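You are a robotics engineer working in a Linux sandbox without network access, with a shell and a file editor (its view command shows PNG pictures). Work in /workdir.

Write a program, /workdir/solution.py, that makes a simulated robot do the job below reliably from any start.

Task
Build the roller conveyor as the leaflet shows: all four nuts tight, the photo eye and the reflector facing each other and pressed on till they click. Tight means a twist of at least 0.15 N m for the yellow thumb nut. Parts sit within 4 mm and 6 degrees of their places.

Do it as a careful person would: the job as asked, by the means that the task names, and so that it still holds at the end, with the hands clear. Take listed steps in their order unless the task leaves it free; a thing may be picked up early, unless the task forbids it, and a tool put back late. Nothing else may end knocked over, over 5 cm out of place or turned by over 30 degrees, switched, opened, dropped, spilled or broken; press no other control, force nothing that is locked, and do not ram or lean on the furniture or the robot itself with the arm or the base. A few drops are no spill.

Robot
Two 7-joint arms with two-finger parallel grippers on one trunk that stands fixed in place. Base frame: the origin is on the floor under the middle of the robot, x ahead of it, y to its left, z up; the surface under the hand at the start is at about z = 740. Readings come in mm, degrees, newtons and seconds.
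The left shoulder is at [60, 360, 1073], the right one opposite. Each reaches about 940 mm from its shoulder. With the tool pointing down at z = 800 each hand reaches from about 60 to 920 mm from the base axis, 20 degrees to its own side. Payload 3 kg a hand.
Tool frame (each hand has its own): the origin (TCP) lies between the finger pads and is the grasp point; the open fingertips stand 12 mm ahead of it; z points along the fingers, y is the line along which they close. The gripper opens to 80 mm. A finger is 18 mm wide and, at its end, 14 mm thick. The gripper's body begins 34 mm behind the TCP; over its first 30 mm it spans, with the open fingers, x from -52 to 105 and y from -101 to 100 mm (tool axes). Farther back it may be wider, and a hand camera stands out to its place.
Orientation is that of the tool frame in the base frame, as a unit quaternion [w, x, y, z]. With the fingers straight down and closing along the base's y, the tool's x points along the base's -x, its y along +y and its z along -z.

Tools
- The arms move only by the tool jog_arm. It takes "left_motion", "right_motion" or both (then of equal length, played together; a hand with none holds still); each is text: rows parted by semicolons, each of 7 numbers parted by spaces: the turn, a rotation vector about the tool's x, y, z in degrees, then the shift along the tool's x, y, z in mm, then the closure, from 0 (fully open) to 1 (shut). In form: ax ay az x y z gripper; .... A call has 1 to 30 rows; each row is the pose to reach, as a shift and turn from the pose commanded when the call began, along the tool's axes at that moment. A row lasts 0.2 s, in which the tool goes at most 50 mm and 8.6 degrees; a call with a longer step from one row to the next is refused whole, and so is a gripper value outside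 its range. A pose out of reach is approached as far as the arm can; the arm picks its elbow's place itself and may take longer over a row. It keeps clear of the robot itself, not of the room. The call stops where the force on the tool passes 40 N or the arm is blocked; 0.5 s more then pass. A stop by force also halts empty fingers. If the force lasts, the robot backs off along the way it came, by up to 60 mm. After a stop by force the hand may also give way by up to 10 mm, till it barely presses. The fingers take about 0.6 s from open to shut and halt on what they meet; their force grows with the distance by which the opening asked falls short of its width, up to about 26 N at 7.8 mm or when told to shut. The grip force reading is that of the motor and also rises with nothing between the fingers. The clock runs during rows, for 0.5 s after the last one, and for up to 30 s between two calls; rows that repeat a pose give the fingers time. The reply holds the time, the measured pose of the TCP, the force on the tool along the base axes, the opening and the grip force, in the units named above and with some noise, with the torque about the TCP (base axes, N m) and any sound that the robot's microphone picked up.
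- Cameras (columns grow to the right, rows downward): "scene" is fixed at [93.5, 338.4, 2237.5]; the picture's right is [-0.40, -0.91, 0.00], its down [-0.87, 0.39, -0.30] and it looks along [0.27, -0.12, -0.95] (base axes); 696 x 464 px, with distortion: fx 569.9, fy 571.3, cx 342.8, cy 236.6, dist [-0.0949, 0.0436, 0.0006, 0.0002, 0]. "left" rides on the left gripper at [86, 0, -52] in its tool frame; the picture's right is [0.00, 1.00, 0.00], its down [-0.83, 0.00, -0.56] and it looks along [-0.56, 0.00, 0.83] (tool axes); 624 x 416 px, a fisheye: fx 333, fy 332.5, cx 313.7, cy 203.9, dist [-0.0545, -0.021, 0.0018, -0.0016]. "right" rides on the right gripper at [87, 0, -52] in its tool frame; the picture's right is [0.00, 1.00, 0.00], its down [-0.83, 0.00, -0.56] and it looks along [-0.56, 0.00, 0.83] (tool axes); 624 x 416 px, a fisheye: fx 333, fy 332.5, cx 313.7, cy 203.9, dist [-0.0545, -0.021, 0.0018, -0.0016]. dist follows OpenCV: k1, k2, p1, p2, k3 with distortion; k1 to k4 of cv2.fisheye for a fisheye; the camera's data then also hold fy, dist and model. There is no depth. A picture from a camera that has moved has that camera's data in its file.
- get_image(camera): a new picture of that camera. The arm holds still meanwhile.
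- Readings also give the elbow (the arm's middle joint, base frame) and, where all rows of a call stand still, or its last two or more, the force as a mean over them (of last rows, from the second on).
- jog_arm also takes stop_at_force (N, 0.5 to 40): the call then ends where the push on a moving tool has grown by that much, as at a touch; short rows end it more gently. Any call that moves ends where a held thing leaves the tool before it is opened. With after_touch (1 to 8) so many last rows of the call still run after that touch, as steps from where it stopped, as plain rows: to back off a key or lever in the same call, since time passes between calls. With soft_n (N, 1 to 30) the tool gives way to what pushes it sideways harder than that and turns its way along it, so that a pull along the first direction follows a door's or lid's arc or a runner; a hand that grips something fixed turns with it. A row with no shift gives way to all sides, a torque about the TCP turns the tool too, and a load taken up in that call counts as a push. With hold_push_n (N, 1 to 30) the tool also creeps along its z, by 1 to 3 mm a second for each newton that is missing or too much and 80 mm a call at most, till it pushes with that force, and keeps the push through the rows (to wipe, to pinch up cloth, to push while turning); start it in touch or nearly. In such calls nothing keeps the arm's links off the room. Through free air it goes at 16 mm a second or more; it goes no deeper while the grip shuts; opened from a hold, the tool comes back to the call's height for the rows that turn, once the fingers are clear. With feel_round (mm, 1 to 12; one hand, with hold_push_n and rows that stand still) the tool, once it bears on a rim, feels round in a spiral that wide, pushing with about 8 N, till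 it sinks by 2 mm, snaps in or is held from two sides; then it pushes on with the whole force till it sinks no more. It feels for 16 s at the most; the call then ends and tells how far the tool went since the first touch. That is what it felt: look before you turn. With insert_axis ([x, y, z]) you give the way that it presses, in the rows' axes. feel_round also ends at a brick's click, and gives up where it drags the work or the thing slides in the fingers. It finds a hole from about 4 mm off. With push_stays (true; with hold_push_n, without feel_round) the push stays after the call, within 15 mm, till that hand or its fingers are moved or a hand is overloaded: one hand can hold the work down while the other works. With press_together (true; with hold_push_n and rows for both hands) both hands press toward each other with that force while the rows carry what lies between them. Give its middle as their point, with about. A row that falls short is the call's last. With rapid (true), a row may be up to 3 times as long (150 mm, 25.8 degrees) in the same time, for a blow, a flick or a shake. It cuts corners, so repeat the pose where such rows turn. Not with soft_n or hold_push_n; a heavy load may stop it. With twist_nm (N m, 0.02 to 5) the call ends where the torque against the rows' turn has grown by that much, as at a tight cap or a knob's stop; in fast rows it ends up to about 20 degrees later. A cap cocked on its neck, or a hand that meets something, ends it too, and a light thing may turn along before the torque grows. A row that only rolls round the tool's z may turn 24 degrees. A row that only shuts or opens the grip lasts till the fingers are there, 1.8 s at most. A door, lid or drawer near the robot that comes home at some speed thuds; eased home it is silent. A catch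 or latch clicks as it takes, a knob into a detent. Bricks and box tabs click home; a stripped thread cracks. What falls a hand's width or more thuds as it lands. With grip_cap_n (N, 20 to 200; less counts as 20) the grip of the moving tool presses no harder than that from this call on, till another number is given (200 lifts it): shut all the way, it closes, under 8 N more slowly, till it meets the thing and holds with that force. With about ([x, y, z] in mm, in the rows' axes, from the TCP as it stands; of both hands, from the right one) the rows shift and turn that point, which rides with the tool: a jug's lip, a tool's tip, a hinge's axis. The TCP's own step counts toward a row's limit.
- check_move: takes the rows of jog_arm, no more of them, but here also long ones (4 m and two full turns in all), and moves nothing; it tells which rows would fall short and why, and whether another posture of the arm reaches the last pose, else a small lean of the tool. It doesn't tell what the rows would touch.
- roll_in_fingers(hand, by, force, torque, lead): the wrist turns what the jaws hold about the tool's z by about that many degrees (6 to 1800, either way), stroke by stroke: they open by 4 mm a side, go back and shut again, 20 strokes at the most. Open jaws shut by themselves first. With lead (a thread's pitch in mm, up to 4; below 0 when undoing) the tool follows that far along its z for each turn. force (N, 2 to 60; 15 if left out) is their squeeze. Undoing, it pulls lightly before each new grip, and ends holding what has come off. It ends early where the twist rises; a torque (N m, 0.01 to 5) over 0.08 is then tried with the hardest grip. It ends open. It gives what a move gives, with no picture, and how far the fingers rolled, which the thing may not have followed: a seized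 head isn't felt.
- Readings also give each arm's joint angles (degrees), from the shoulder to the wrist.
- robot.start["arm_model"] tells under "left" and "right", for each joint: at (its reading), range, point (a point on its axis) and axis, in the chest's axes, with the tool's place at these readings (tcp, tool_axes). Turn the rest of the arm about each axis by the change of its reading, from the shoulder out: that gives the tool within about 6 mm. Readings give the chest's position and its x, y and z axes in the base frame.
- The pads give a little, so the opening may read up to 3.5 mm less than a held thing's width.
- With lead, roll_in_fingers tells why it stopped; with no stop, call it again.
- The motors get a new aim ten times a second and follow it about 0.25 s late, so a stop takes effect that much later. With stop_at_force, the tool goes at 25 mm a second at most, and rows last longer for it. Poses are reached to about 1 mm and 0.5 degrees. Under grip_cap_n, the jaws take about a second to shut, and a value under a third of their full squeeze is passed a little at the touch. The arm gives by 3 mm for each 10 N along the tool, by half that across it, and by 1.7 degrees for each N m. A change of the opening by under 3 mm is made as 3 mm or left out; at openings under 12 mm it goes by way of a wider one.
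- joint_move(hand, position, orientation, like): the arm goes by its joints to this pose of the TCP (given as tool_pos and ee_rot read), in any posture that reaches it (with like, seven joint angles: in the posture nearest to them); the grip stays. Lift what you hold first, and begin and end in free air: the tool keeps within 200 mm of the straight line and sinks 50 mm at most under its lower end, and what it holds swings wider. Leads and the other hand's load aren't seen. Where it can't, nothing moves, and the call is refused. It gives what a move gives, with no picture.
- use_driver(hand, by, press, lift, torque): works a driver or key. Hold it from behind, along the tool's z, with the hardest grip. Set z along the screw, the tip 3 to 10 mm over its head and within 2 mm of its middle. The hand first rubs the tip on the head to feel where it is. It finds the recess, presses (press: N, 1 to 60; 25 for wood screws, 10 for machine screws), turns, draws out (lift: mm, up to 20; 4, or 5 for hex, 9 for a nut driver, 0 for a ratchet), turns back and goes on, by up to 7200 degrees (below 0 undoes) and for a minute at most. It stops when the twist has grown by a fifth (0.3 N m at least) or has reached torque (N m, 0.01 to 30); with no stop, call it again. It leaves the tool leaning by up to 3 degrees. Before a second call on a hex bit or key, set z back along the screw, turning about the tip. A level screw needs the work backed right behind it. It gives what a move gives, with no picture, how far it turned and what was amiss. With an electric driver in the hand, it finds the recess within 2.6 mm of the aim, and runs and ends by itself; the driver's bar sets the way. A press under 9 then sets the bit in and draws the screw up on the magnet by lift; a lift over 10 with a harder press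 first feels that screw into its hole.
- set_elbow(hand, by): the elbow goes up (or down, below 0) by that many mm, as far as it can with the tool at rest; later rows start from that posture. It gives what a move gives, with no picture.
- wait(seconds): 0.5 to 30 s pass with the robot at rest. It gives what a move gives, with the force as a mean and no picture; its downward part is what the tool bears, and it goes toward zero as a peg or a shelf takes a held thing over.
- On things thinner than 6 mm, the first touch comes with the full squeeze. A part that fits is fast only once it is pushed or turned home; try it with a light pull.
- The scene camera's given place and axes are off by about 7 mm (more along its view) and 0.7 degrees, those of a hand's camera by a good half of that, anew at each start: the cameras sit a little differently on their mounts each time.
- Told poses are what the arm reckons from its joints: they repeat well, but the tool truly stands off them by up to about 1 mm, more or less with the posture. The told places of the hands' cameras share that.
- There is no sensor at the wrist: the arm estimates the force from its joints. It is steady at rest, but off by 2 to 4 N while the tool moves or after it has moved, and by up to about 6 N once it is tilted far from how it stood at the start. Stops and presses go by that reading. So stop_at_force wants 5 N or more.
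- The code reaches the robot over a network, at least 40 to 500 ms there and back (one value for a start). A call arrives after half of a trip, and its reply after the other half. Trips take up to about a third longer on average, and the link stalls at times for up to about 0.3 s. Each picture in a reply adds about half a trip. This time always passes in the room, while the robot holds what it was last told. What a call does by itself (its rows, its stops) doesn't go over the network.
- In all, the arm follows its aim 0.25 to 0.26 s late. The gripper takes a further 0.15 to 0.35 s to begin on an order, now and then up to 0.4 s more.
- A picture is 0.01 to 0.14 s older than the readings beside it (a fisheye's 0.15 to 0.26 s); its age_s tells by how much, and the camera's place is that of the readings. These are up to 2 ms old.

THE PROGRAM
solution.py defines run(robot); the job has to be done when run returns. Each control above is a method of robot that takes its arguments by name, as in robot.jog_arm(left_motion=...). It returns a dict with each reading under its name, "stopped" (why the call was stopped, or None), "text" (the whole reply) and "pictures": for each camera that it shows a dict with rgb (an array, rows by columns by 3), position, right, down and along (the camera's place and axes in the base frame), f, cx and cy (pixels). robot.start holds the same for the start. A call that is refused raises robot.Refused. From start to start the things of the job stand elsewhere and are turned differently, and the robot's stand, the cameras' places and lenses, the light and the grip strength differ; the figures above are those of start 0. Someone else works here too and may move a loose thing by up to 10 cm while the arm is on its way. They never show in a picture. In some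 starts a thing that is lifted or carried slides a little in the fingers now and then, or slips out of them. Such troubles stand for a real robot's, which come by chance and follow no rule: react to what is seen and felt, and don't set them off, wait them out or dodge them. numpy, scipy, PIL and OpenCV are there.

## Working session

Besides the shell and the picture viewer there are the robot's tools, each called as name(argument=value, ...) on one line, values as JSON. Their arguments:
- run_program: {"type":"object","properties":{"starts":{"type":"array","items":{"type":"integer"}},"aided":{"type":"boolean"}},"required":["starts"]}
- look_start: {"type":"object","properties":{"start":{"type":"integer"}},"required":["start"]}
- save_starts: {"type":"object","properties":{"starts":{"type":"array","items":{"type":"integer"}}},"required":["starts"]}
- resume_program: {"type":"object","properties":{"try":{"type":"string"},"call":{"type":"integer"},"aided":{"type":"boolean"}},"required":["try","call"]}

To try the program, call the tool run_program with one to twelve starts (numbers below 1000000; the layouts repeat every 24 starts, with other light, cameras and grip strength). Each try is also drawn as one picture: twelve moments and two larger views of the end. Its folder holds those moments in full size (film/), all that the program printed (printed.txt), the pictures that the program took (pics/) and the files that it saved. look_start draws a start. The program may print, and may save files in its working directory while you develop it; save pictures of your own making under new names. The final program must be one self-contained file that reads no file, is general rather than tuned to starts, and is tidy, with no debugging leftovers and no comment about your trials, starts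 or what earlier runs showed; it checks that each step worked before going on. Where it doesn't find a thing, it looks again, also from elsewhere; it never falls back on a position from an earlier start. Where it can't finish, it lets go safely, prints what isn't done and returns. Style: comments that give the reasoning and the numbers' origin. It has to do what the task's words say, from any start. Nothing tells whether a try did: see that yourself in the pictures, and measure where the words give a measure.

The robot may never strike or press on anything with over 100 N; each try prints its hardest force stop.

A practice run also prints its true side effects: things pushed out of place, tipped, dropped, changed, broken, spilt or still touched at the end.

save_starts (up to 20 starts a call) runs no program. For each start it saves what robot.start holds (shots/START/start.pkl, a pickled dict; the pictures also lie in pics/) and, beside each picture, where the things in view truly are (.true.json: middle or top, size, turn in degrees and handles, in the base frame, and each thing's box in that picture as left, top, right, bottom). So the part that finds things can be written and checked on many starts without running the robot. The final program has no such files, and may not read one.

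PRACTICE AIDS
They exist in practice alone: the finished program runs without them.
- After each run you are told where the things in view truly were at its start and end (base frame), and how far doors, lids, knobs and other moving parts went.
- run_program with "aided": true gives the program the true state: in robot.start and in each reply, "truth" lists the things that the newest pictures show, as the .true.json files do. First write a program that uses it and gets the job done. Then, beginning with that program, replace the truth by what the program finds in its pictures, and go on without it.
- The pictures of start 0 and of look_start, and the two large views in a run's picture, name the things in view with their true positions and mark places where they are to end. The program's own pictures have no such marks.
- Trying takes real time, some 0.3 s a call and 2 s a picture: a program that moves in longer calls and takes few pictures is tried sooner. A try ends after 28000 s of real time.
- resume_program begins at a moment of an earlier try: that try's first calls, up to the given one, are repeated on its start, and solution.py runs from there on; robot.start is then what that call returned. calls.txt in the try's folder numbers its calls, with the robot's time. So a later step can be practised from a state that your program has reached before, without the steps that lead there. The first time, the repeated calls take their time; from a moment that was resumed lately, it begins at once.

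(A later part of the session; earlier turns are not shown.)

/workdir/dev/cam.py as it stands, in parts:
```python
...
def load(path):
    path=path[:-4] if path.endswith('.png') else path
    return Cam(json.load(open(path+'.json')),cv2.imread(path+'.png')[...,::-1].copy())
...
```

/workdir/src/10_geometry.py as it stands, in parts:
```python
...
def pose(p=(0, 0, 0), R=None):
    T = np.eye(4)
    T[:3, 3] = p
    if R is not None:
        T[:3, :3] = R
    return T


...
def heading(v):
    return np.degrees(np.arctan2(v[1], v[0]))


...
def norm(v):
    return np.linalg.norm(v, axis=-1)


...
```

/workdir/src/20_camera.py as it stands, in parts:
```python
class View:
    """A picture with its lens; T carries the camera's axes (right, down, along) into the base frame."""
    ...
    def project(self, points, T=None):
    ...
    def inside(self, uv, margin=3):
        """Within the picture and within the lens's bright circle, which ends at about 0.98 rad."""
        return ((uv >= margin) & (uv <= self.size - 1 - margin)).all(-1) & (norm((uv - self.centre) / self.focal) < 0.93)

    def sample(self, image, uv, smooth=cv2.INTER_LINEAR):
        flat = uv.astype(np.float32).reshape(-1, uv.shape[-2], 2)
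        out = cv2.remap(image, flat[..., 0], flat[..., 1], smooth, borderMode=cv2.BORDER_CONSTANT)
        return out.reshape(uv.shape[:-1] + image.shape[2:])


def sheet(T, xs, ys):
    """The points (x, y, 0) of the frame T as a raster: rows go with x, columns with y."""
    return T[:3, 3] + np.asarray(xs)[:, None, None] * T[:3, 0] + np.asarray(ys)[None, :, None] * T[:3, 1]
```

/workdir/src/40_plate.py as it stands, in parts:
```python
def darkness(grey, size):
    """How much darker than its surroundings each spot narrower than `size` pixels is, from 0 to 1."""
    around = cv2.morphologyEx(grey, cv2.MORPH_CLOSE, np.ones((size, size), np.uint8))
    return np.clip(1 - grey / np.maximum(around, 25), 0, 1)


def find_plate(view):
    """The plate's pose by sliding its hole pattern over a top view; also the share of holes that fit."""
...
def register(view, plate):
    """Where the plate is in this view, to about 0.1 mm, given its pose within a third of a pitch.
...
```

```bash
cd /workdir; cat src/30_kin.py src/40_plate.py dev/lib.py dev/mont.py dev/survey_prog.py
```

```text
class Kinematics:
    """The arm's chain as robot.start describes it, for choosing postures and foreseeing reach."""

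    def __init__(self, model, chest):
        self.at = np.array(model["at"], float)
        self.low, self.high = np.array(model["range"], float).T
        self.axis = np.array(model["axis"], float) @ chest[:3, :3].T
        self.axis /= norm(self.axis)[:, None]
        self.point = apply(chest, model["point"])
        u, _, vt = np.linalg.svd(np.array(model["tool_axes"], float).T)
        self.tool = chest @ pose(model["tcp"], u @ vt)
        self.shoulder = self.point[0]
        self.sense = np.sign(self.axis[0, 2])       # the left arm counts its turns mirrored
        self.cross = np.array([np.cross(np.eye(3), a) for a in self.axis])

    def forward(self, q):
        """For postures (n, 7): the tool's place and axes, and each joint's point and axis."""
        angle = np.radians(q - self.at)
        R, t = np.tile(np.eye(3), (len(q), 1, 1)), np.zeros((len(q), 3))
        points, axes = [], []
        for j, K in enumerate(self.cross):
            points.append(R @ self.point[j] + t)
            axes.append(R @ self.axis[j])
            a = angle[:, j, None, None]
            R = R @ (np.eye(3) + np.sin(a) * K + (1 - np.cos(a)) * (K @ K))
            t = points[-1] - R @ self.point[j]
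        return R @ self.tool[:3, 3] + t, R @ self.tool[:3, :3], np.stack(points, 1), np.stack(axes, 1)

    def solve(self, T, seed=None):
        """Postures for the poses T (n, 4, 4) with the elbow upright, and whether each is reached."""
        p, R = T[:, :3, 3], T[:, :3, :3]
        if seed is None:
            out = p - self.shoulder
            azimuth = np.degrees(np.arctan2(out[:, 1], out[:, 0]))
            yaw = np.degrees(np.arctan2(-R[:, 0, 1], R[:, 1, 1]))
            middle = (self.low[6] + self.high[6]) / 2
            q = np.tile([0.0, 20, 0, 120, 0, 45, 0], (len(T), 1))
            q[:, 0] = self.sense * azimuth
            q[:, 6] = middle + wrap(self.sense * (azimuth - yaw) - middle)
        else:
            q = np.tile(np.asarray(seed, float), (len(T), 1))
        low, high = self.low + 4, self.high - 4
        high[3] -= 4                                # a folded forearm would meet the upper arm
        low[3] += 22                                # a straight elbow leaves no reach to correct with
        for step in range(40):
            tp, tR, points, axes = self.forward(q)
            error = np.hstack([(p - tp) / 300, Rotation.from_matrix(R @ tR.transpose(0, 2, 1)).as_rotvec()])
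            J = np.concatenate([np.cross(axes, tp[:, None] - points) / 300, axes], 2).transpose(0, 2, 1)
            # The spare freedom keeps joint 3 near zero, which holds the elbow over the arm, off the walls.
            weight = np.array([0, 0, 0.06, 0, 0.015, 0, 0]) * (1 if step < 30 else 0.05)
            H = J.transpose(0, 2, 1) @ J + np.diag(weight ** 2 + 1e-3)
            g = np.einsum("nij,ni->nj", J, error) - weight ** 2 * np.radians(q)
            pinned = ((q <= low) & (g < 0)) | ((q >= high) & (g > 0))
            H += pinned[:, :, None] * np.eye(7) * 1e3
            dq = np.degrees(np.linalg.solve(H, g[..., None])[..., 0])
            q = np.clip(q + dq * np.minimum(1, 20 / np.maximum(np.abs(dq).max(1, keepdims=True), 1e-9)), low, high)
        return q, norm(error) < 0.004
def darkness(grey, size):
    """How much darker than its surroundings each spot narrower than `size` pixels is, from 0 to 1."""
    around = cv2.morphologyEx(grey, cv2.MORPH_CLOSE, np.ones((size, size), np.uint8))
    return np.clip(1 - grey / np.maximum(around, 25), 0, 1)


def find_plate(view):
    """The plate's pose by sliding its hole pattern over a top view; also the share of holes that fit."""
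    best = (0.0, None)
    xs, ys = np.arange(-330.0, 330), np.arange(-480.0, 480)
    grey = view.rgb.astype(np.float32).mean(2)
    pattern = np.zeros((221, 385), np.float32)
    for x in HOLE_X:
        pattern[int(round(110 + x)), np.round(192 + HOLE_Y).astype(int)] = 1
    # A hole is darker than the sheet half a pitch beside it; shadows and edges cancel out this way.
    pattern = cv2.GaussianBlur(pattern - np.roll(pattern, (6, 6), (0, 1)), (0, 0), 1.0)
    for yaws in (np.arange(-12, 13, 1.5), np.array([-0.5, 0.5])):
        centre = 0 if best[1] is None else heading(best[1][:3, 0])
        for yaw in centre + yaws:
            frame = pose((630, 0, BENCH + PLATE_LEVEL), rot(Z, yaw))
            uv = view.project(sheet(frame, xs, ys))
            dark = np.minimum(darkness(view.sample(grey, uv), 9), 0.4) * view.inside(uv)
            score = cv2.matchTemplate(dark.astype(np.float32), pattern, cv2.TM_CCORR) / (0.4 * 420)
            i, j = np.unravel_index(score.argmax(), score.shape)
            if score[i, j] > best[0]:
                best = (float(score[i, j]), frame @ pose((xs[i + 110], ys[j + 192], 0)))
    return best[1], best[0]


def register(view, plate):
    """Where the plate is in this view, to about 0.1 mm, given its pose within a third of a pitch.

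    Returns the pose and the number of holes it rests on, or (None, 0)."""
    cell = 25
    steps = (np.arange(cell) - cell // 2) * PITCH / cell
    xs, ys = (HOLE_X[:, None] + steps).ravel(), (HOLE_Y[:, None] + steps).ravel()
    holes = sheet(np.eye(4), HOLE_X, HOLE_Y).reshape(-1, 3)
    grey = view.rgb.astype(np.float32).mean(2)
    u, v = np.meshgrid(steps, steps, indexing="ij")
    border = np.maximum(np.abs(u), np.abs(v)) > 4.6

    def cells(image):
        return image.reshape(15, cell, 28, cell).transpose(0, 2, 1, 3).reshape(-1, cell, cell)

    change = np.zeros(6)
    for attempt in range(4):
        T = plate @ nudge(change)
        uv = view.project(sheet(T, xs, ys))
        top = view.sample(grey, uv)
        seen = cells(view.inside(uv)).all((1, 2))
        if seen.sum() < 20:
            return None, 0
        if attempt == 0:
            mean = cells(darkness(top, 17))[seen].mean(0)
            change[:2] = [np.angle((mean * np.exp(2j * np.pi * w / PITCH)).sum()) * PITCH / (2 * np.pi) for w in (u, v)]
            continue
        patch = cells(top)
        bright = np.maximum(np.median(patch[:, border], 1), 20)[:, None, None]
        dark = 1 - patch / bright
        weight = np.clip(dark - 0.2, 0, 0.4) * ~border
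        total = weight.sum((1, 2)) + 1e-6
        du, dv = (weight * u).sum((1, 2)) / total, (weight * v).sum((1, 2)) / total
        area = total / 0.4 * (PITCH / cell) ** 2
        # Only whole holes on a clean piece of sheet count: a half hidden one would seem displaced.
        good = seen & (area > 9) & (area < 34) & (np.percentile(np.abs(dark[:, border]), 96, 1) < 0.22)
        if good.sum() < 14:
            return None, 0
        found = view.project(apply(T, holes + np.c_[du, dv, 0 * du]))[good]

        def error(c):
            # The weak pull toward the given pose only matters where few holes are seen.
            return np.r_[(view.project(apply(plate @ nudge(c), holes[good])) - found).ravel(), c[:3] / 15, c[3:] / 1.5]

        fit = least_squares(error, change, loss="cauchy", f_scale=0.4)
        change = fit.x
        count = int((norm(fit.fun[:-6].reshape(-1, 2)) < 0.6).sum())
    return (plate @ nudge(change), count) if count >= 14 else (None, 0)
import glob,json,pickle,time,sys,re
for f in sorted(glob.glob('/workdir/src/[0-9]*.py')): exec(compile(open(f).read(),f,'exec'))
np.set_printoptions(suppress=True,precision=2,linewidth=170)
def picture(path):
    path=path[:-4] if path.endswith('.png') else path
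    d=json.load(open(path+'.json')); d['rgb']=cv2.imread(path+'.png')[...,::-1].copy(); return d
def save(name,rgb,k=1):
    if rgb.dtype!=np.uint8: rgb=np.clip(rgb,0,255).astype(np.uint8)
    if k!=1: rgb=cv2.resize(rgb,None,fx=k,fy=k,interpolation=cv2.INTER_CUBIC)
    cv2.imwrite('/workdir/view/'+name,rgb[...,::-1] if rgb.ndim==3 else rgb)
def tiles(ims,cols):
    ims=list(ims); h=max(i.shape[0] for i in ims); w=max(i.shape[1] for i in ims)
    ims=[np.pad(i,((0,h-i.shape[0]),(0,w-i.shape[1]))+((0,0),)*(i.ndim-2)) for i in ims]
    while len(ims)%cols: ims.append(np.zeros_like(ims[0]))
    return np.vstack([np.hstack(ims[i:i+cols]) for i in range(0,len(ims),cols)])
def label(im,s):
    im=np.ascontiguousarray(im); cv2.putText(im,str(s),(4,16),0,0.55,(255,255,0),2); return im
def six(T): return np.r_[T[:3,3],turn_vector(T[:3,:3])]
def start_truth(s):
    out=[]
    for c in ('scene','left','right'):
        for t in json.load(open(f'/workdir/shots/{s}/pics/000_{c}.true.json'))['things']:
            if not any(o['name']==t['name'] and o['centre']==t['centre'] for o in out): out.append(t)
    return out
import sys,cv2,numpy as np
# usage: mont.py out cols scale rot files...
out,cols,k,rot=sys.argv[1],int(sys.argv[2]),float(sys.argv[3]),int(sys.argv[4])
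ims=[]
for f in sys.argv[5:]:
    i=cv2.imread(f)
    if rot: i=i[::-1,::-1].copy()
    i=cv2.resize(i,None,fx=k,fy=k,interpolation=cv2.INTER_CUBIC if k>1 else cv2.INTER_AREA)
    cv2.putText(i,f.split('/')[-1][:-4],(4,14),0,0.45,(0,255,255),1); ims.append(i)
h=max(i.shape[0] for i in ims); w=max(i.shape[1] for i in ims)
ims=[np.pad(i,((0,h-i.shape[0]),(0,w-i.shape[1]),(0,0))) for i in ims]
while len(ims)%cols: ims.append(np.zeros_like(ims[0]))
cv2.imwrite(out,np.vstack([np.hstack(ims[i:i+cols]) for i in range(0,len(ims),cols)]))
import pickle
for f in ('10_geometry','15_sizes','20_camera','30_kin','40_plate'): exec(open(f'/workdir/src/{f}.py').read())
CAM=np.array([86,0,-52.])
def quat(R): x,y,z,w=Rotation.from_matrix(R).as_quat(); return [w,x,y,z]
def run(robot):
    st=robot.start
    chest=pose(st['chest position'],np.array(st['chest axes']).T)
    K={s:Kinematics(st['arm_model'][s],chest) for s in ('left','right')}
    log=[]
    def go(s,T):
        q,ok=K[s].solve(T[None])
        o=robot.joint_move(hand=s,position=T[:3,3].tolist(),orientation=quat(T[:3,:3]),like=q[0].tolist())
        if o['stopped'] or not ok[0]: print(s,ok,o['stopped'])
    def shot(s,c,yaw,pitch,n=1):
        R=hand_down(yaw,pitch); go(s,pose(np.array(c)-R@CAM,R))
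        for i in range(n):
            o=robot.get_image(camera=s); log.append((s,o))
    go('right',pose((400,-350,1100),hand_down(0,-10)))
    shot('left',(350,370,1160),0,-22)
    shot('left',(600,370,1160),0,-20)
    shot('left',(590,30,1160),0,-18)
    P,sc=find_plate(View(log[-1][1]['pictures']['left'])); c=P[:3,3]
    def calib(s,sg):
        for yaw in (-70,0,70):
            R=hand_down(yaw); shot(s,np.array([c[0]-40,c[1]+20*sg,950])+R@CAM,yaw,0)
        shot(s,(c[0]-210,c[1],960),0,18)
        shot(s,(c[0]-40,c[1]+60*sg,1020),0,-22)
    calib('left',1)
    go('left',pose((400,380,1100),hand_down(0,-10)))
    shot('right',(350,-330,1160),0,-22)
    shot('right',(600,-330,1160),0,-20)
    shot('right',(380,0,1160),0,-22)
    calib('right',-1)
    shot('right',(c[0]+10,c[1]-60,1030),0,-3)
    pickle.dump(log,open('survey.pkl','wb'))
```

View /workdir/start0/pics/000_scene.png

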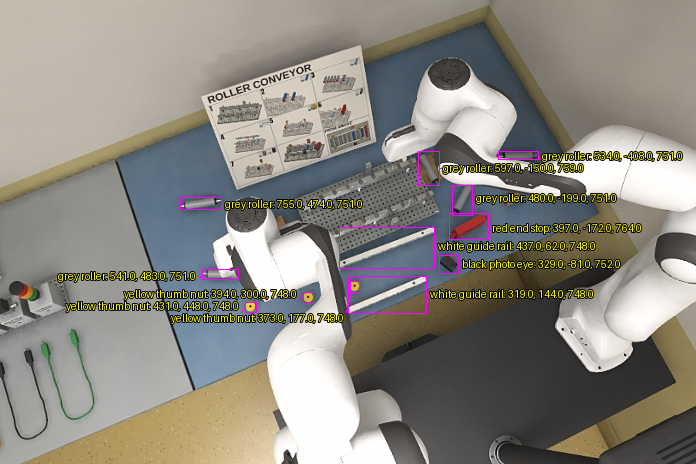

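```bash
cd /workdir; ls runs; ls runs/008_start0 runs/008_start0/pics | head -60; python3 dev/mont.py view/a.png 3 0.8 1 $(ls runs/008_start1/pics/*.png | sed -n '4,22p' | head -18)
```

```text
002_start1
004_start0
005_start0
006_start0
007_start0
008_start0
008_start1
008_start10
008_start11
008_start2
008_start3
008_start4
008_start5
008_start6
008_start7
008_start8
008_start9
009_start12
009_start13
009_start14
009_start15
009_start16
009_start17
009_start18
009_start19
009_start20
009_start21
009_start22
009_start23
runs/008_start0:
calls.txt
film
film.png
pics
printed.txt
solution.py
survey.pkl

runs/008_start0/pics:
000_left.json
000_left.png
000_right.json
000_right.png
000_scene.json
000_scene.png
003_left.json
003_left.png
006_left.json
006_left.png
008_left.json
008_left.png
011_left.json
011_left.png
013_left.json
013_left.png
016_left.json
016_left.png
018_left.json
018_left.png
020_left.json
020_left.png
024_right.json
024_right.png
027_right.json
027_right.png
029_right.json
029_right.png
032_right.json
032_right.png
034_right.json
034_right.png
037_right.json
037_right.png
039_right.json
039_right.png
042_right.json
042_right.png
044_right.json
044_right.png
```

View /workdir/view/a.png

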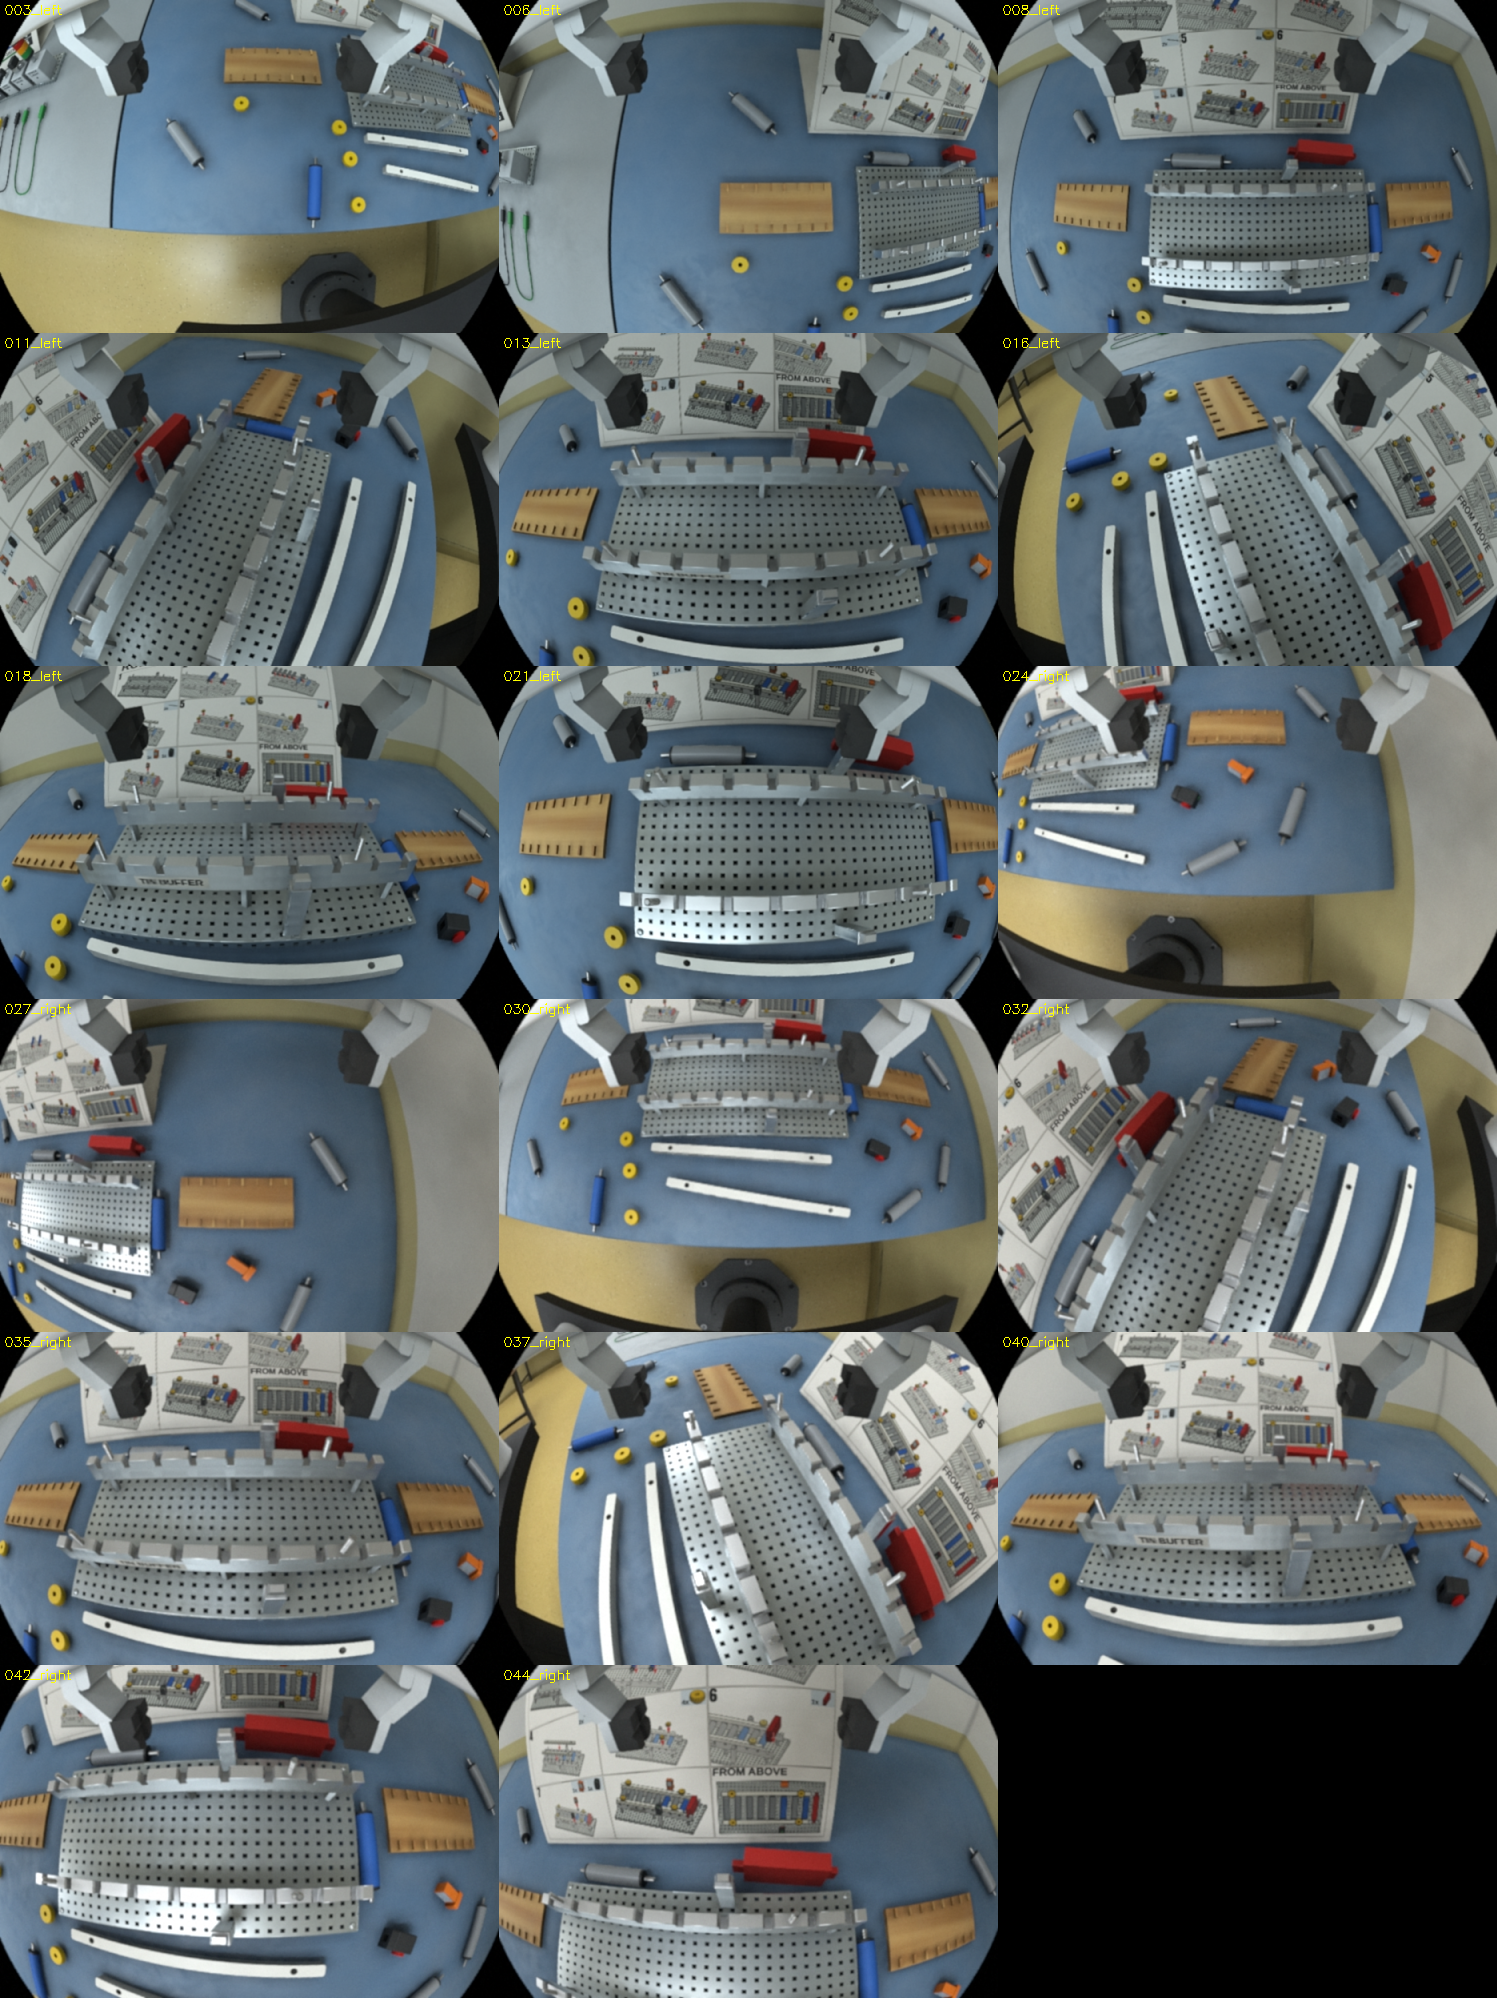

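```bash
cd /workdir; cat > src/25_solids.py <<'EOF'
class Boxes:
    """A set of boxes, each a pose and three half sizes: what a hand may hit and what hides things."""

    def __init__(self, items=()):
        self.items = list(items)

    def __add__(self, other):
        return Boxes(self.items + other.items)

    def moved(self, T):
        return Boxes((T @ B, half) for B, half in self.items)

    def gap(self, points):
        """The distance from each point to the nearest box, below zero inside one."""
        nearest = np.full(points.shape[:-1], 1e3, np.float32)
        for B, half in self.items:
            d = np.abs((points - B[:3, 3]) @ B[:3, :3]) - half
            nearest = np.minimum(nearest, norm(np.maximum(d, 0)) + np.minimum(d.max(-1), 0))
        return nearest

    def hide(self, eye, points, grow=0.0):
        """Whether the line of sight to each point passes through a box."""
        hidden = np.zeros(points.shape[:-1], bool)
        for B, half in self.items:
            start = (eye - B[:3, 3]) @ B[:3, :3]
            step = (points - eye) @ B[:3, :3] + 1e-9
            a, b = (-half - grow - start) / step, (half + grow - start) / step
            enter, leave = np.minimum(a, b).max(-1), np.maximum(a, b).min(-1)
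            hidden |= (enter < leave) & (leave > 0) & (enter < 1)
        return hidden


def box(xs, ys, zs):
    spans = np.array([xs, ys, zs], float)
    return pose(spans.mean(1)), np.abs(spans[:, 1] - spans[:, 0]) / 2


def frame_boxes():
    items = [box((-95.5, 95.5), (-178, 178), (-PLATE_LEVEL, 0.5))]
    for s in (-1, 1):
        items.append(box((46 * s, 58 * s), (-166, 166), (27.5, BAR_TOP)))
        items.append(box((79 * s, 91 * s), (POST_Y - 8, POST_Y + 8), (0, POST_TOP)))
        items += [box((49 * s, 55 * s), (y - 3, y + 3), (BAR_TOP, STUD_TOP)) for y in STUD_Y]
        items += [box((47 * s, 57 * s), (y - 5, y + 5), (0, 27.5)) for y in (-152, 0, 152)]
    return Boxes(items)
EOF
cat > /tmp/p.py <<'EOF'
import re
s=open('/workdir/src/40_plate.py').read()
a=s.index('def find_plate'); b=s.index('def register')
new='''def find_plate(view):
    """The plate's pose by sliding its hole pattern over a top view, and the share of holes that fit."""
    xs, ys = np.arange(-330.0, 330), np.arange(-480.0, 480)
    grey = view.rgb.astype(np.float32).mean(2)
    pattern = np.zeros((221, 385), np.float32)
    for x in HOLE_X:
        pattern[int(round(110 + x)), np.round(192 + HOLE_Y).astype(int)] = 1
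    # A hole is darker than the sheet half a pitch beside it; shadows and edges cancel out this way.
    pattern = cv2.GaussianBlur(pattern - np.roll(pattern, (6, 6), (0, 1)), (0, 0), 1.0)
    best = (-1.0, np.eye(4))
    for yaws in (np.arange(-12, 13, 1.5), np.array([-0.5, 0.5])):
        for yaw in heading(best[1][:3, 0]) + yaws:
            frame = pose((630, 0, BENCH + PLATE_LEVEL), rot(Z, yaw))
            uv = view.project(sheet(frame, xs, ys))
            dark = np.minimum(darkness(view.sample(grey, uv), 9), 0.4) * view.inside(uv)
            score = cv2.matchTemplate(dark.astype(np.float32), pattern, cv2.TM_CCORR)
            i, j = np.unravel_index(score.argmax(), score.shape)
            if score[i, j] > best[0]:
                best = (float(score[i, j]), frame @ pose((xs[i + 110], ys[j + 192], 0)))
    plate = register(view, best[1])[0]
    if plate is None:
        return None, 0.0
    # The grid repeats, so the match may be whole holes off. The right shift is the one in which
    # holes show just where the bars would not hide them.
    spots = sheet(plate, (np.arange(23) - 11) * PITCH, (np.arange(36) - 17.5) * PITCH)
    level = view.sample(grey, view.project(spots))
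    beside = [view.sample(grey, view.project(spots + plate[:3, :2] @ d)) for d in ((6, 0), (-6, 0), (0, 6), (0, -6))]
    hole = (level < 0.8 * np.min(beside, 0)) * 2.0 - 1
    hole *= view.inside(view.project(spots))
    choices = []
    for i in range(9):
        for j in range(9):
            T = plate @ pose(((i - 4) * PITCH, (j - 4) * PITCH, 0))
            seen = ~frame_boxes().moved(T).hide(view.eye, spots[i:i + 15, j:j + 28] + 2 * Z)
            choices.append(((hole[i:i + 15, j:j + 28] * seen).sum() / 420, T))
    score, plate = max(choices, key=lambda c: c[0])
    find_plate.margin = score - sorted(c[0] for c in choices)[-2]
    return plate, score


'''
open('/workdir/src/40_plate.py','w').write(s[:a]+new+s[b:])
EOF
python3 /tmp/p.py
cat >> dev/lib.py <<'EOF'
def survey(s):
    f=glob.glob(f'/workdir/runs/00[89]_start{s}/survey.pkl')
    if not f: return None
    out=[]
    for side,o in pickle.load(open(f[0],'rb')):
        v=View(o['pictures'][side]); v.side=side; v.opening=o[side+'_width']
        w,x,y,z=o[side+'_ee_rot']; v.tool=pose(o[side+'_tool_pos'],Rotation.from_quat([x,y,z,w]).as_matrix()); v.q=np.array(o[side+'_joint angles'])
        out.append(v)
    return out
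EOF
cat > dev/t2.py <<'EOF'
exec(open('/workdir/dev/lib.py').read())
for s in range(24):
    V=survey(s)
    if V is None: continue
    r=[]
    for k in (2,10,7):
        P,sc=find_plate(V[k]); r.append('None' if P is None else f'{P[0,3]:.0f},{P[1,3]:.0f},{P[2,3]:.0f} {heading(P[:3,0]):.1f} sc {sc:.2f} m {find_plate.margin*420:.0f}')
    print(s,' | '.join(r))
EOF
python3 dev/t2.py
```

```text
Traceback (most recent call last):
  File "/workdir/dev/t2.py", line 3, in <module>
    V=survey(s)
  File "<string>", line 30, in survey
KeyError: 'left_width'
```

```bash
cd /workdir; python3 -c "
import pickle
s,o=pickle.load(open('runs/008_start0/survey.pkl','rb'))[0]
print(o.keys()); print(o['text'][:600]); print({k:v for k,v in o['pictures']['left'].items() if k!='rgb'})"
```

```text
dict_keys(['stopped', 'text', 'taken', 'pictures'])
taken
{'position': array([ 349.5,  370. , 1158.7]), 'right': array([0.0038, 1.    , 0.003 ]), 'down': array([ 0.9762, -0.0043,  0.2171]), 'along': array([ 0.2172,  0.0021, -0.9762]), 'f': 333.0, 'cx': 313.7, 'cy': 203.9, 'fy': 332.5, 'dist': array([-0.0545, -0.021 ,  0.0018, -0.0016]), 'model': 'fisheye', 'age_s': 0.205}
```

```bash
cd /workdir; cat > /tmp/p.py <<'EOF'
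s=open('/workdir/dev/lib.py').read()
a=s.index('def survey')
s=s[:a]+'''def start(s): return pickle.load(open(f'/workdir/shots/{s}/start.pkl','rb'))
def tool_of(o,side):
    w,x,y,z=o[side+'_ee_rot']; return pose(o[side+'_tool_pos'],Rotation.from_quat([x,y,z,w]).as_matrix())
def survey(s):
    f=glob.glob(f'/workdir/runs/00[89]_start{s}/survey.pkl')
    if not f: return None
    out=[]; st=start(s)
    for side,o in pickle.load(open(f[0],'rb')):
        v=View(o['pictures'][side]); v.side=side
        v.mount=inv(tool_of(st,side))@View(st['pictures'][side]).told
        v.tool=v.told@inv(v.mount)
        out.append(v)
    return out
'''
open('/workdir/dev/lib.py','w').write(s)
EOF
python3 /tmp/p.py; python3 dev/t2.py
```

```text
0 567,55,752 0.1 sc 0.72 m 27 | 561,58,754 0.1 sc 0.58 m 19 | 566,56,753 0.1 sc 0.68 m 23
1 611,6,753 0.2 sc 0.71 m 22 | None | 612,7,754 0.2 sc 0.75 m 26
2 665,-2,750 -0.5 sc 0.75 m 20 | 670,4,756 0.3 sc 0.58 m 19 | 666,-1,751 -0.4 sc 0.75 m 25
3 514,3,758 -0.1 sc 0.68 m 15 | 519,7,758 -0.3 sc 0.62 m 18 | 516,5,758 0.1 sc 0.69 m 20
4 514,2,750 0.0 sc 0.70 m 15 | 515,2,754 -0.3 sc 0.59 m 20 | 514,2,751 0.0 sc 0.75 m 27
5 517,3,741 0.4 sc 0.64 m 17 | 513,8,753 0.3 sc 0.59 m 19 | 518,5,741 0.4 sc 0.74 m 19
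6 563,51,763 0.1 sc 0.75 m 26 | 563,56,750 0.3 sc 0.60 m 22 | 564,40,761 0.3 sc 0.14 m 0
7 514,5,752 0.3 sc 0.65 m 17 | 511,2,752 0.1 sc 0.59 m 18 | 515,6,753 0.4 sc 0.75 m 27
8 566,63,750 0.3 sc 0.70 m 21 | None | 567,64,749 0.4 sc 0.75 m 21
9 610,53,753 -0.2 sc 0.76 m 24 | None | 611,54,753 -0.1 sc 0.75 m 24
10 664,-49,750 -0.2 sc 0.75 m 18 | 662,-54,747 -0.6 sc 0.51 m 13 | 665,-47,751 -0.1 sc 0.75 m 23
11 670,52,743 0.1 sc 0.75 m 20 | None | 669,118,742 0.2 sc 0.47 m 23
12 568,-49,743 0.0 sc 0.70 m 20 | None | 568,-45,743 0.1 sc 0.74 m 22
13 663,10,746 0.3 sc 0.76 m 20 | None | 664,10,746 0.3 sc 0.75 m 27
14 615,52,756 0.4 sc 0.71 m 23 | 620,59,754 0.2 sc 0.57 m 19 | 616,53,756 0.4 sc 0.75 m 24
15 660,1,760 -0.1 sc 0.76 m 20 | 660,9,752 0.1 sc 0.60 m 20 | 661,90,760 -0.2 sc 0.30 m 22
16 617,-51,747 0.1 sc 0.75 m 23 | None | 617,-51,747 0.1 sc 0.75 m 25
17 619,2,751 0.0 sc 0.69 m 22 | 618,2,762 1.5 sc -0.23 m 4 | 618,3,751 0.0 sc 0.68 m 23
19 665,-43,752 0.1 sc 0.75 m 18 | None | 665,-43,752 -0.0 sc 0.75 m 23
20 576,-98,738 -0.5 sc 0.49 m 27 | 570,-44,760 -0.1 sc 0.62 m 24 | 574,-45,738 -0.4 sc 0.69 m 21
21 611,-50,754 -0.1 sc 0.74 m 23 | None | 613,-47,754 0.1 sc 0.75 m 24
22 617,1,751 0.0 sc 0.74 m 22 | 612,-3,762 0.1 sc 0.63 m 20 | 617,2,752 0.1 sc 0.72 m 23
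23 571,54,742 -0.1 sc 0.70 m 22 | 561,52,752 -0.1 sc 0.56 m 21 | 570,42,742 -0.1 sc 0.65 m 22
```

```bash
cd /workdir; cat > /tmp/p.py <<'EOF'
s=open('/workdir/src/40_plate.py').read()
a=s.index('    xs, ys = np.arange(-330.0'); b=s.index('    if plate is None')
new='''    xs, ys = np.arange(-330.0, 330), np.arange(-480.0, 480)
    grey = view.rgb.astype(np.float32).mean(2)

    def holes_on(frame):
        uv = view.project(sheet(frame, xs, ys))
        return (np.minimum(darkness(view.sample(grey, uv), 9), 0.4) * view.inside(uv)).astype(np.float32)

    # The grid's spectrum gives its turn and its apparent pitch, and so the plate's distance.
    frame = pose((630, 0, BENCH + PLATE_LEVEL))
    spectrum = np.abs(np.fft.fft2(holes_on(frame), (2048, 2048)))
    yaw, scale = np.meshgrid(np.arange(-40, 40, 0.1), np.arange(0.9, 1.1, 0.002))
    wave = 2048 / (PITCH * scale) * np.exp(1j * np.radians(yaw))
    power = np.prod([ndimage.map_coordinates(spectrum, [w.real, w.imag], order=1, mode="grid-wrap")
                     for w in (wave, wave * 1j)], 0)
    k = power.argmax()
    level = view.eye[2] + (frame[2, 3] - view.eye[2]) / scale.flat[k]
    frame = pose((630, 0, level), rot(Z, yaw.flat[k]))
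    pattern = np.zeros((221, 385), np.float32)
    for x in HOLE_X:
        pattern[int(round(110 + x)), np.round(192 + HOLE_Y).astype(int)] = 1
    # A hole is darker than the sheet half a pitch beside it; shadows and edges cancel out this way.
    pattern = cv2.GaussianBlur(pattern - np.roll(pattern, (6, 6), (0, 1)), (0, 0), 1.0)
    score = cv2.matchTemplate(holes_on(frame), pattern, cv2.TM_CCORR)
    i, j = np.unravel_index(score.argmax(), score.shape)
    plate = register(view, frame @ pose((xs[i + 110], ys[j + 192], 0)))[0]
'''
s=s[:a]+new+s[b:]
s=s.replace("level = view.sample(grey, view.project(spots))","middle = view.sample(grey, view.project(spots))").replace("hole = (level <","hole = (middle <")
open('/workdir/src/40_plate.py','w').write(s)
EOF
python3 /tmp/p.py; time python3 dev/t2.py
```

```text
0 567,55,752 0.1 sc 0.72 m 27 | 561,58,754 0.1 sc 0.58 m 19 | 566,56,753 0.1 sc 0.68 m 23
1 611,6,753 0.2 sc 0.71 m 22 | None | 612,7,754 0.2 sc 0.75 m 26
2 665,-2,750 -0.5 sc 0.75 m 20 | 670,4,756 0.3 sc 0.58 m 17 | 666,-1,751 -0.4 sc 0.75 m 25
3 514,3,758 -0.2 sc 0.68 m 15 | 519,7,758 -0.3 sc 0.62 m 18 | 516,5,758 0.1 sc 0.69 m 20
4 514,2,750 0.0 sc 0.70 m 15 | 515,2,754 -0.3 sc 0.59 m 20 | 514,2,751 0.0 sc 0.75 m 27
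5 517,3,741 0.4 sc 0.64 m 17 | 513,8,753 0.3 sc 0.59 m 19 | 518,5,741 0.4 sc 0.74 m 19
6 563,51,763 0.1 sc 0.72 m 25 | 563,56,750 0.3 sc 0.60 m 22 | 564,53,764 0.2 sc 0.70 m 26
7 514,5,752 0.3 sc 0.65 m 17 | 511,2,752 0.1 sc 0.59 m 18 | 515,6,753 0.4 sc 0.75 m 27
8 566,63,750 0.3 sc 0.70 m 21 | None | 567,64,749 0.4 sc 0.75 m 21
9 610,53,753 -0.2 sc 0.76 m 24 | None | 611,54,753 -0.1 sc 0.75 m 24
10 664,-49,750 -0.2 sc 0.75 m 18 | 662,-54,747 -0.6 sc 0.51 m 13 | 665,-47,751 -0.1 sc 0.75 m 23
11 670,52,743 0.1 sc 0.75 m 20 | None | 670,54,742 0.2 sc 0.74 m 21
12 568,-49,743 0.0 sc 0.70 m 20 | 566,-44,738 -0.2 sc 0.56 m 20 | 568,-45,743 0.1 sc 0.74 m 22
13 663,10,746 0.3 sc 0.76 m 20 | None | 664,10,746 0.3 sc 0.75 m 27
14 615,52,756 0.4 sc 0.71 m 23 | 620,59,754 0.2 sc 0.57 m 19 | 616,53,756 0.4 sc 0.75 m 24
15 660,1,760 -0.1 sc 0.76 m 20 | 660,9,752 0.1 sc 0.60 m 20 | 661,2,761 -0.2 sc 0.70 m 20
16 617,-51,747 0.1 sc 0.75 m 23 | None | 617,-51,747 0.1 sc 0.75 m 25
17 619,2,751 0.0 sc 0.69 m 22 | 612,-1,769 -0.2 sc 0.66 m 26 | 618,3,751 0.0 sc 0.68 m 23
19 665,-43,752 0.1 sc 0.75 m 18 | None | 665,-43,752 -0.0 sc 0.75 m 23
20 576,-47,738 -0.5 sc 0.70 m 22 | 569,-44,760 -0.1 sc 0.62 m 23 | 574,-45,738 -0.4 sc 0.69 m 21
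21 611,-50,754 -0.1 sc 0.74 m 23 | None | 613,-47,754 0.1 sc 0.75 m 24
22 617,1,751 0.0 sc 0.74 m 22 | 612,-3,762 0.1 sc 0.63 m 20 | 617,2,752 0.1 sc 0.72 m 23
23 571,54,742 -0.1 sc 0.70 m 22 | 561,52,752 -0.1 sc 0.56 m 21 | 570,54,742 -0.1 sc 0.72 m 24
real	0m35.288s
user	0m33.152s
sys	0m2.740s
```

```bash
cd /workdir; cat > dev/t3.py <<'EOF'
exec(open('/workdir/dev/lib.py').read())
R={}
for s in range(24):
    V=survey(s)
    if V is None: continue
    R[s]=[]
    for k,v in enumerate(V):
        if k in (0,1,8,9): continue
        P,sc=find_plate(v)
        R[s].append((k,v.side,v.told,v.tool,v.q if hasattr(v,'q') else None,P,sc,find_plate.margin*420))
    print(s,' '.join(f'{k}:{sc:.2f}/{m:.0f}' for k,_,_,_,_,P,sc,m in R[s]))
pickle.dump(R,open('/workdir/dev/plates.pkl','wb'))
EOF
time python3 dev/t3.py
```

```text
0 2:0.72/27 3:0.60/8 4:0.68/21 5:0.53/9 6:0.57/35 7:0.68/23 10:0.58/19 11:0.51/9 12:0.62/20 13:0.59/6 14:0.55/34 15:0.69/24 16:0.43/15
1 2:0.71/22 3:0.55/7 4:0.67/26 5:0.51/7 6:0.56/34 7:0.75/26 10:0.00/26 11:0.49/8 12:0.68/31 13:0.54/8 14:0.55/30 15:0.75/26 16:0.48/14
2 2:0.75/20 3:0.59/8 4:0.67/28 5:0.50/7 6:0.57/36 7:0.75/25 10:0.58/17 11:0.52/13 12:0.67/31 13:0.62/15 14:0.57/35 15:0.76/26 16:0.48/15
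3 2:0.68/15 3:0.57/13 4:0.63/20 5:0.48/7 6:0.59/29 7:0.69/20 10:0.62/18 11:0.50/11 12:0.63/21 13:0.56/12 14:0.57/25 15:0.69/24 16:0.34/12
4 2:0.70/15 3:0.58/17 4:0.63/19 5:0.49/10 6:0.59/31 7:0.75/27 10:0.59/20 11:0.48/12 12:0.63/20 13:0.58/15 14:0.59/30 15:0.75/26 16:0.31/14
5 2:0.64/17 3:0.53/13 4:0.63/18 5:0.56/17 6:0.56/33 7:0.74/19 10:0.59/19 11:0.44/14 12:0.61/13 13:0.62/15 14:0.57/35 15:0.76/26 16:0.32/7
6 2:0.72/25 3:0.64/13 4:0.60/16 5:0.37/12 6:0.58/25 7:0.70/26 10:0.60/22 11:0.58/15 12:0.63/20 13:0.45/13 14:0.59/35 15:0.75/22 16:0.06/4
7 2:0.65/17 3:0.59/19 4:0.63/19 5:0.50/17 6:0.58/28 7:0.75/27 10:0.59/18 11:0.49/11 12:0.62/17 13:0.58/15 14:0.56/23 15:0.75/24 16:0.10/8
8 2:0.70/21 3:0.57/10 4:0.67/24 5:0.52/10 6:0.57/34 7:0.75/21 10:0.00/21 11:0.54/9 12:0.68/30 13:0.59/12 14:0.56/36 15:0.73/25 16:0.45/18
9 2:0.76/24 3:0.55/12 4:0.67/26 5:0.47/8 6:0.57/32 7:0.75/24 10:0.00/24 11:0.50/10 12:0.67/31 13:0.51/10 14:0.55/33 15:0.76/23 16:0.45/14
10 2:0.75/18 3:0.59/8 4:0.67/28 5:0.47/14 6:0.58/36 7:0.75/23 10:0.51/13 11:0.51/13 12:0.67/31 13:0.56/7 14:0.58/37 15:0.75/23 16:0.46/17
11 2:0.75/20 3:0.63/14 4:0.68/28 5:0.52/9 6:0.56/34 7:0.74/21 10:0.00/21 11:0.55/9 12:0.67/27 13:0.58/10 14:0.58/32 15:0.69/23 16:0.45/18
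12 2:0.70/20 3:0.57/12 4:0.69/29 5:0.56/11 6:0.55/37 7:0.74/22 10:0.56/20 11:0.50/8 12:0.67/31 13:0.64/10 14:0.56/35 15:0.73/24 16:0.46/15
13 2:0.76/20 3:0.56/9 4:0.67/29 5:0.53/8 6:0.57/33 7:0.75/27 10:0.00/27 11:0.50/8 12:0.68/34 13:0.52/8 14:0.55/32 15:0.75/26 16:0.49/18
14 2:0.71/23 3:0.58/6 4:0.68/28 5:0.45/9 6:0.56/26 7:0.75/24 10:0.57/19 11:0.48/13 12:0.68/37 13:0.62/11 14:0.58/31 15:0.76/22 16:0.50/16
15 2:0.76/20 3:0.56/10 4:0.67/30 5:0.48/6 6:0.56/34 7:0.70/20 10:0.60/20 11:0.50/6 12:0.68/35 13:0.55/7 14:0.56/36 15:0.70/22 16:0.55/20
16 2:0.75/23 3:0.59/8 4:0.68/26 5:0.48/15 6:0.56/36 7:0.75/25 10:0.00/25 11:0.51/5 12:0.68/30 13:0.60/9 14:0.49/25 15:0.69/21 16:0.44/17
17 2:0.69/22 3:0.60/10 4:0.68/23 5:0.53/5 6:0.57/28 7:0.68/23 10:0.66/26 11:0.49/9 12:0.62/20 13:0.58/7 14:0.57/35 15:0.69/22 16:0.39/15
19 2:0.75/18 3:0.57/9 4:0.68/26 5:0.52/8 6:0.53/29 7:0.75/23 10:0.00/23 11:0.53/9 12:0.67/27 13:0.55/8 14:0.57/37 15:0.72/23 16:0.44/18
20 2:0.70/22 3:0.42/8 4:0.66/25 5:0.67/19 6:0.55/32 7:0.69/21 10:0.62/23 11:0.32/8 12:0.62/22 13:0.64/21 14:0.51/28 15:0.70/35 16:0.45/14
21 2:0.74/23 3:0.59/10 4:0.67/28 5:0.49/7 6:0.57/30 7:0.75/24 10:0.00/24 11:0.44/8 12:0.68/33 13:0.57/5 14:0.56/29 15:0.74/23 16:0.45/16
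22 2:0.74/22 3:0.59/10 4:0.68/24 5:0.53/10 6:0.56/35 7:0.72/23 10:0.63/20 11:0.44/13 12:0.62/22 13:0.52/11 14:0.54/33 15:0.69/20 16:0.42/15
23 2:0.70/22 3:0.62/14 4:0.68/27 5:0.55/10 6:0.58/36 7:0.72/24 10:0.56/21 11:0.50/11 12:0.66/23 13:0.59/6 14:0.59/30 15:0.69/23 16:0.39/16
real	2m59.406s
user	2m46.503s
sys	0m13.815s
```

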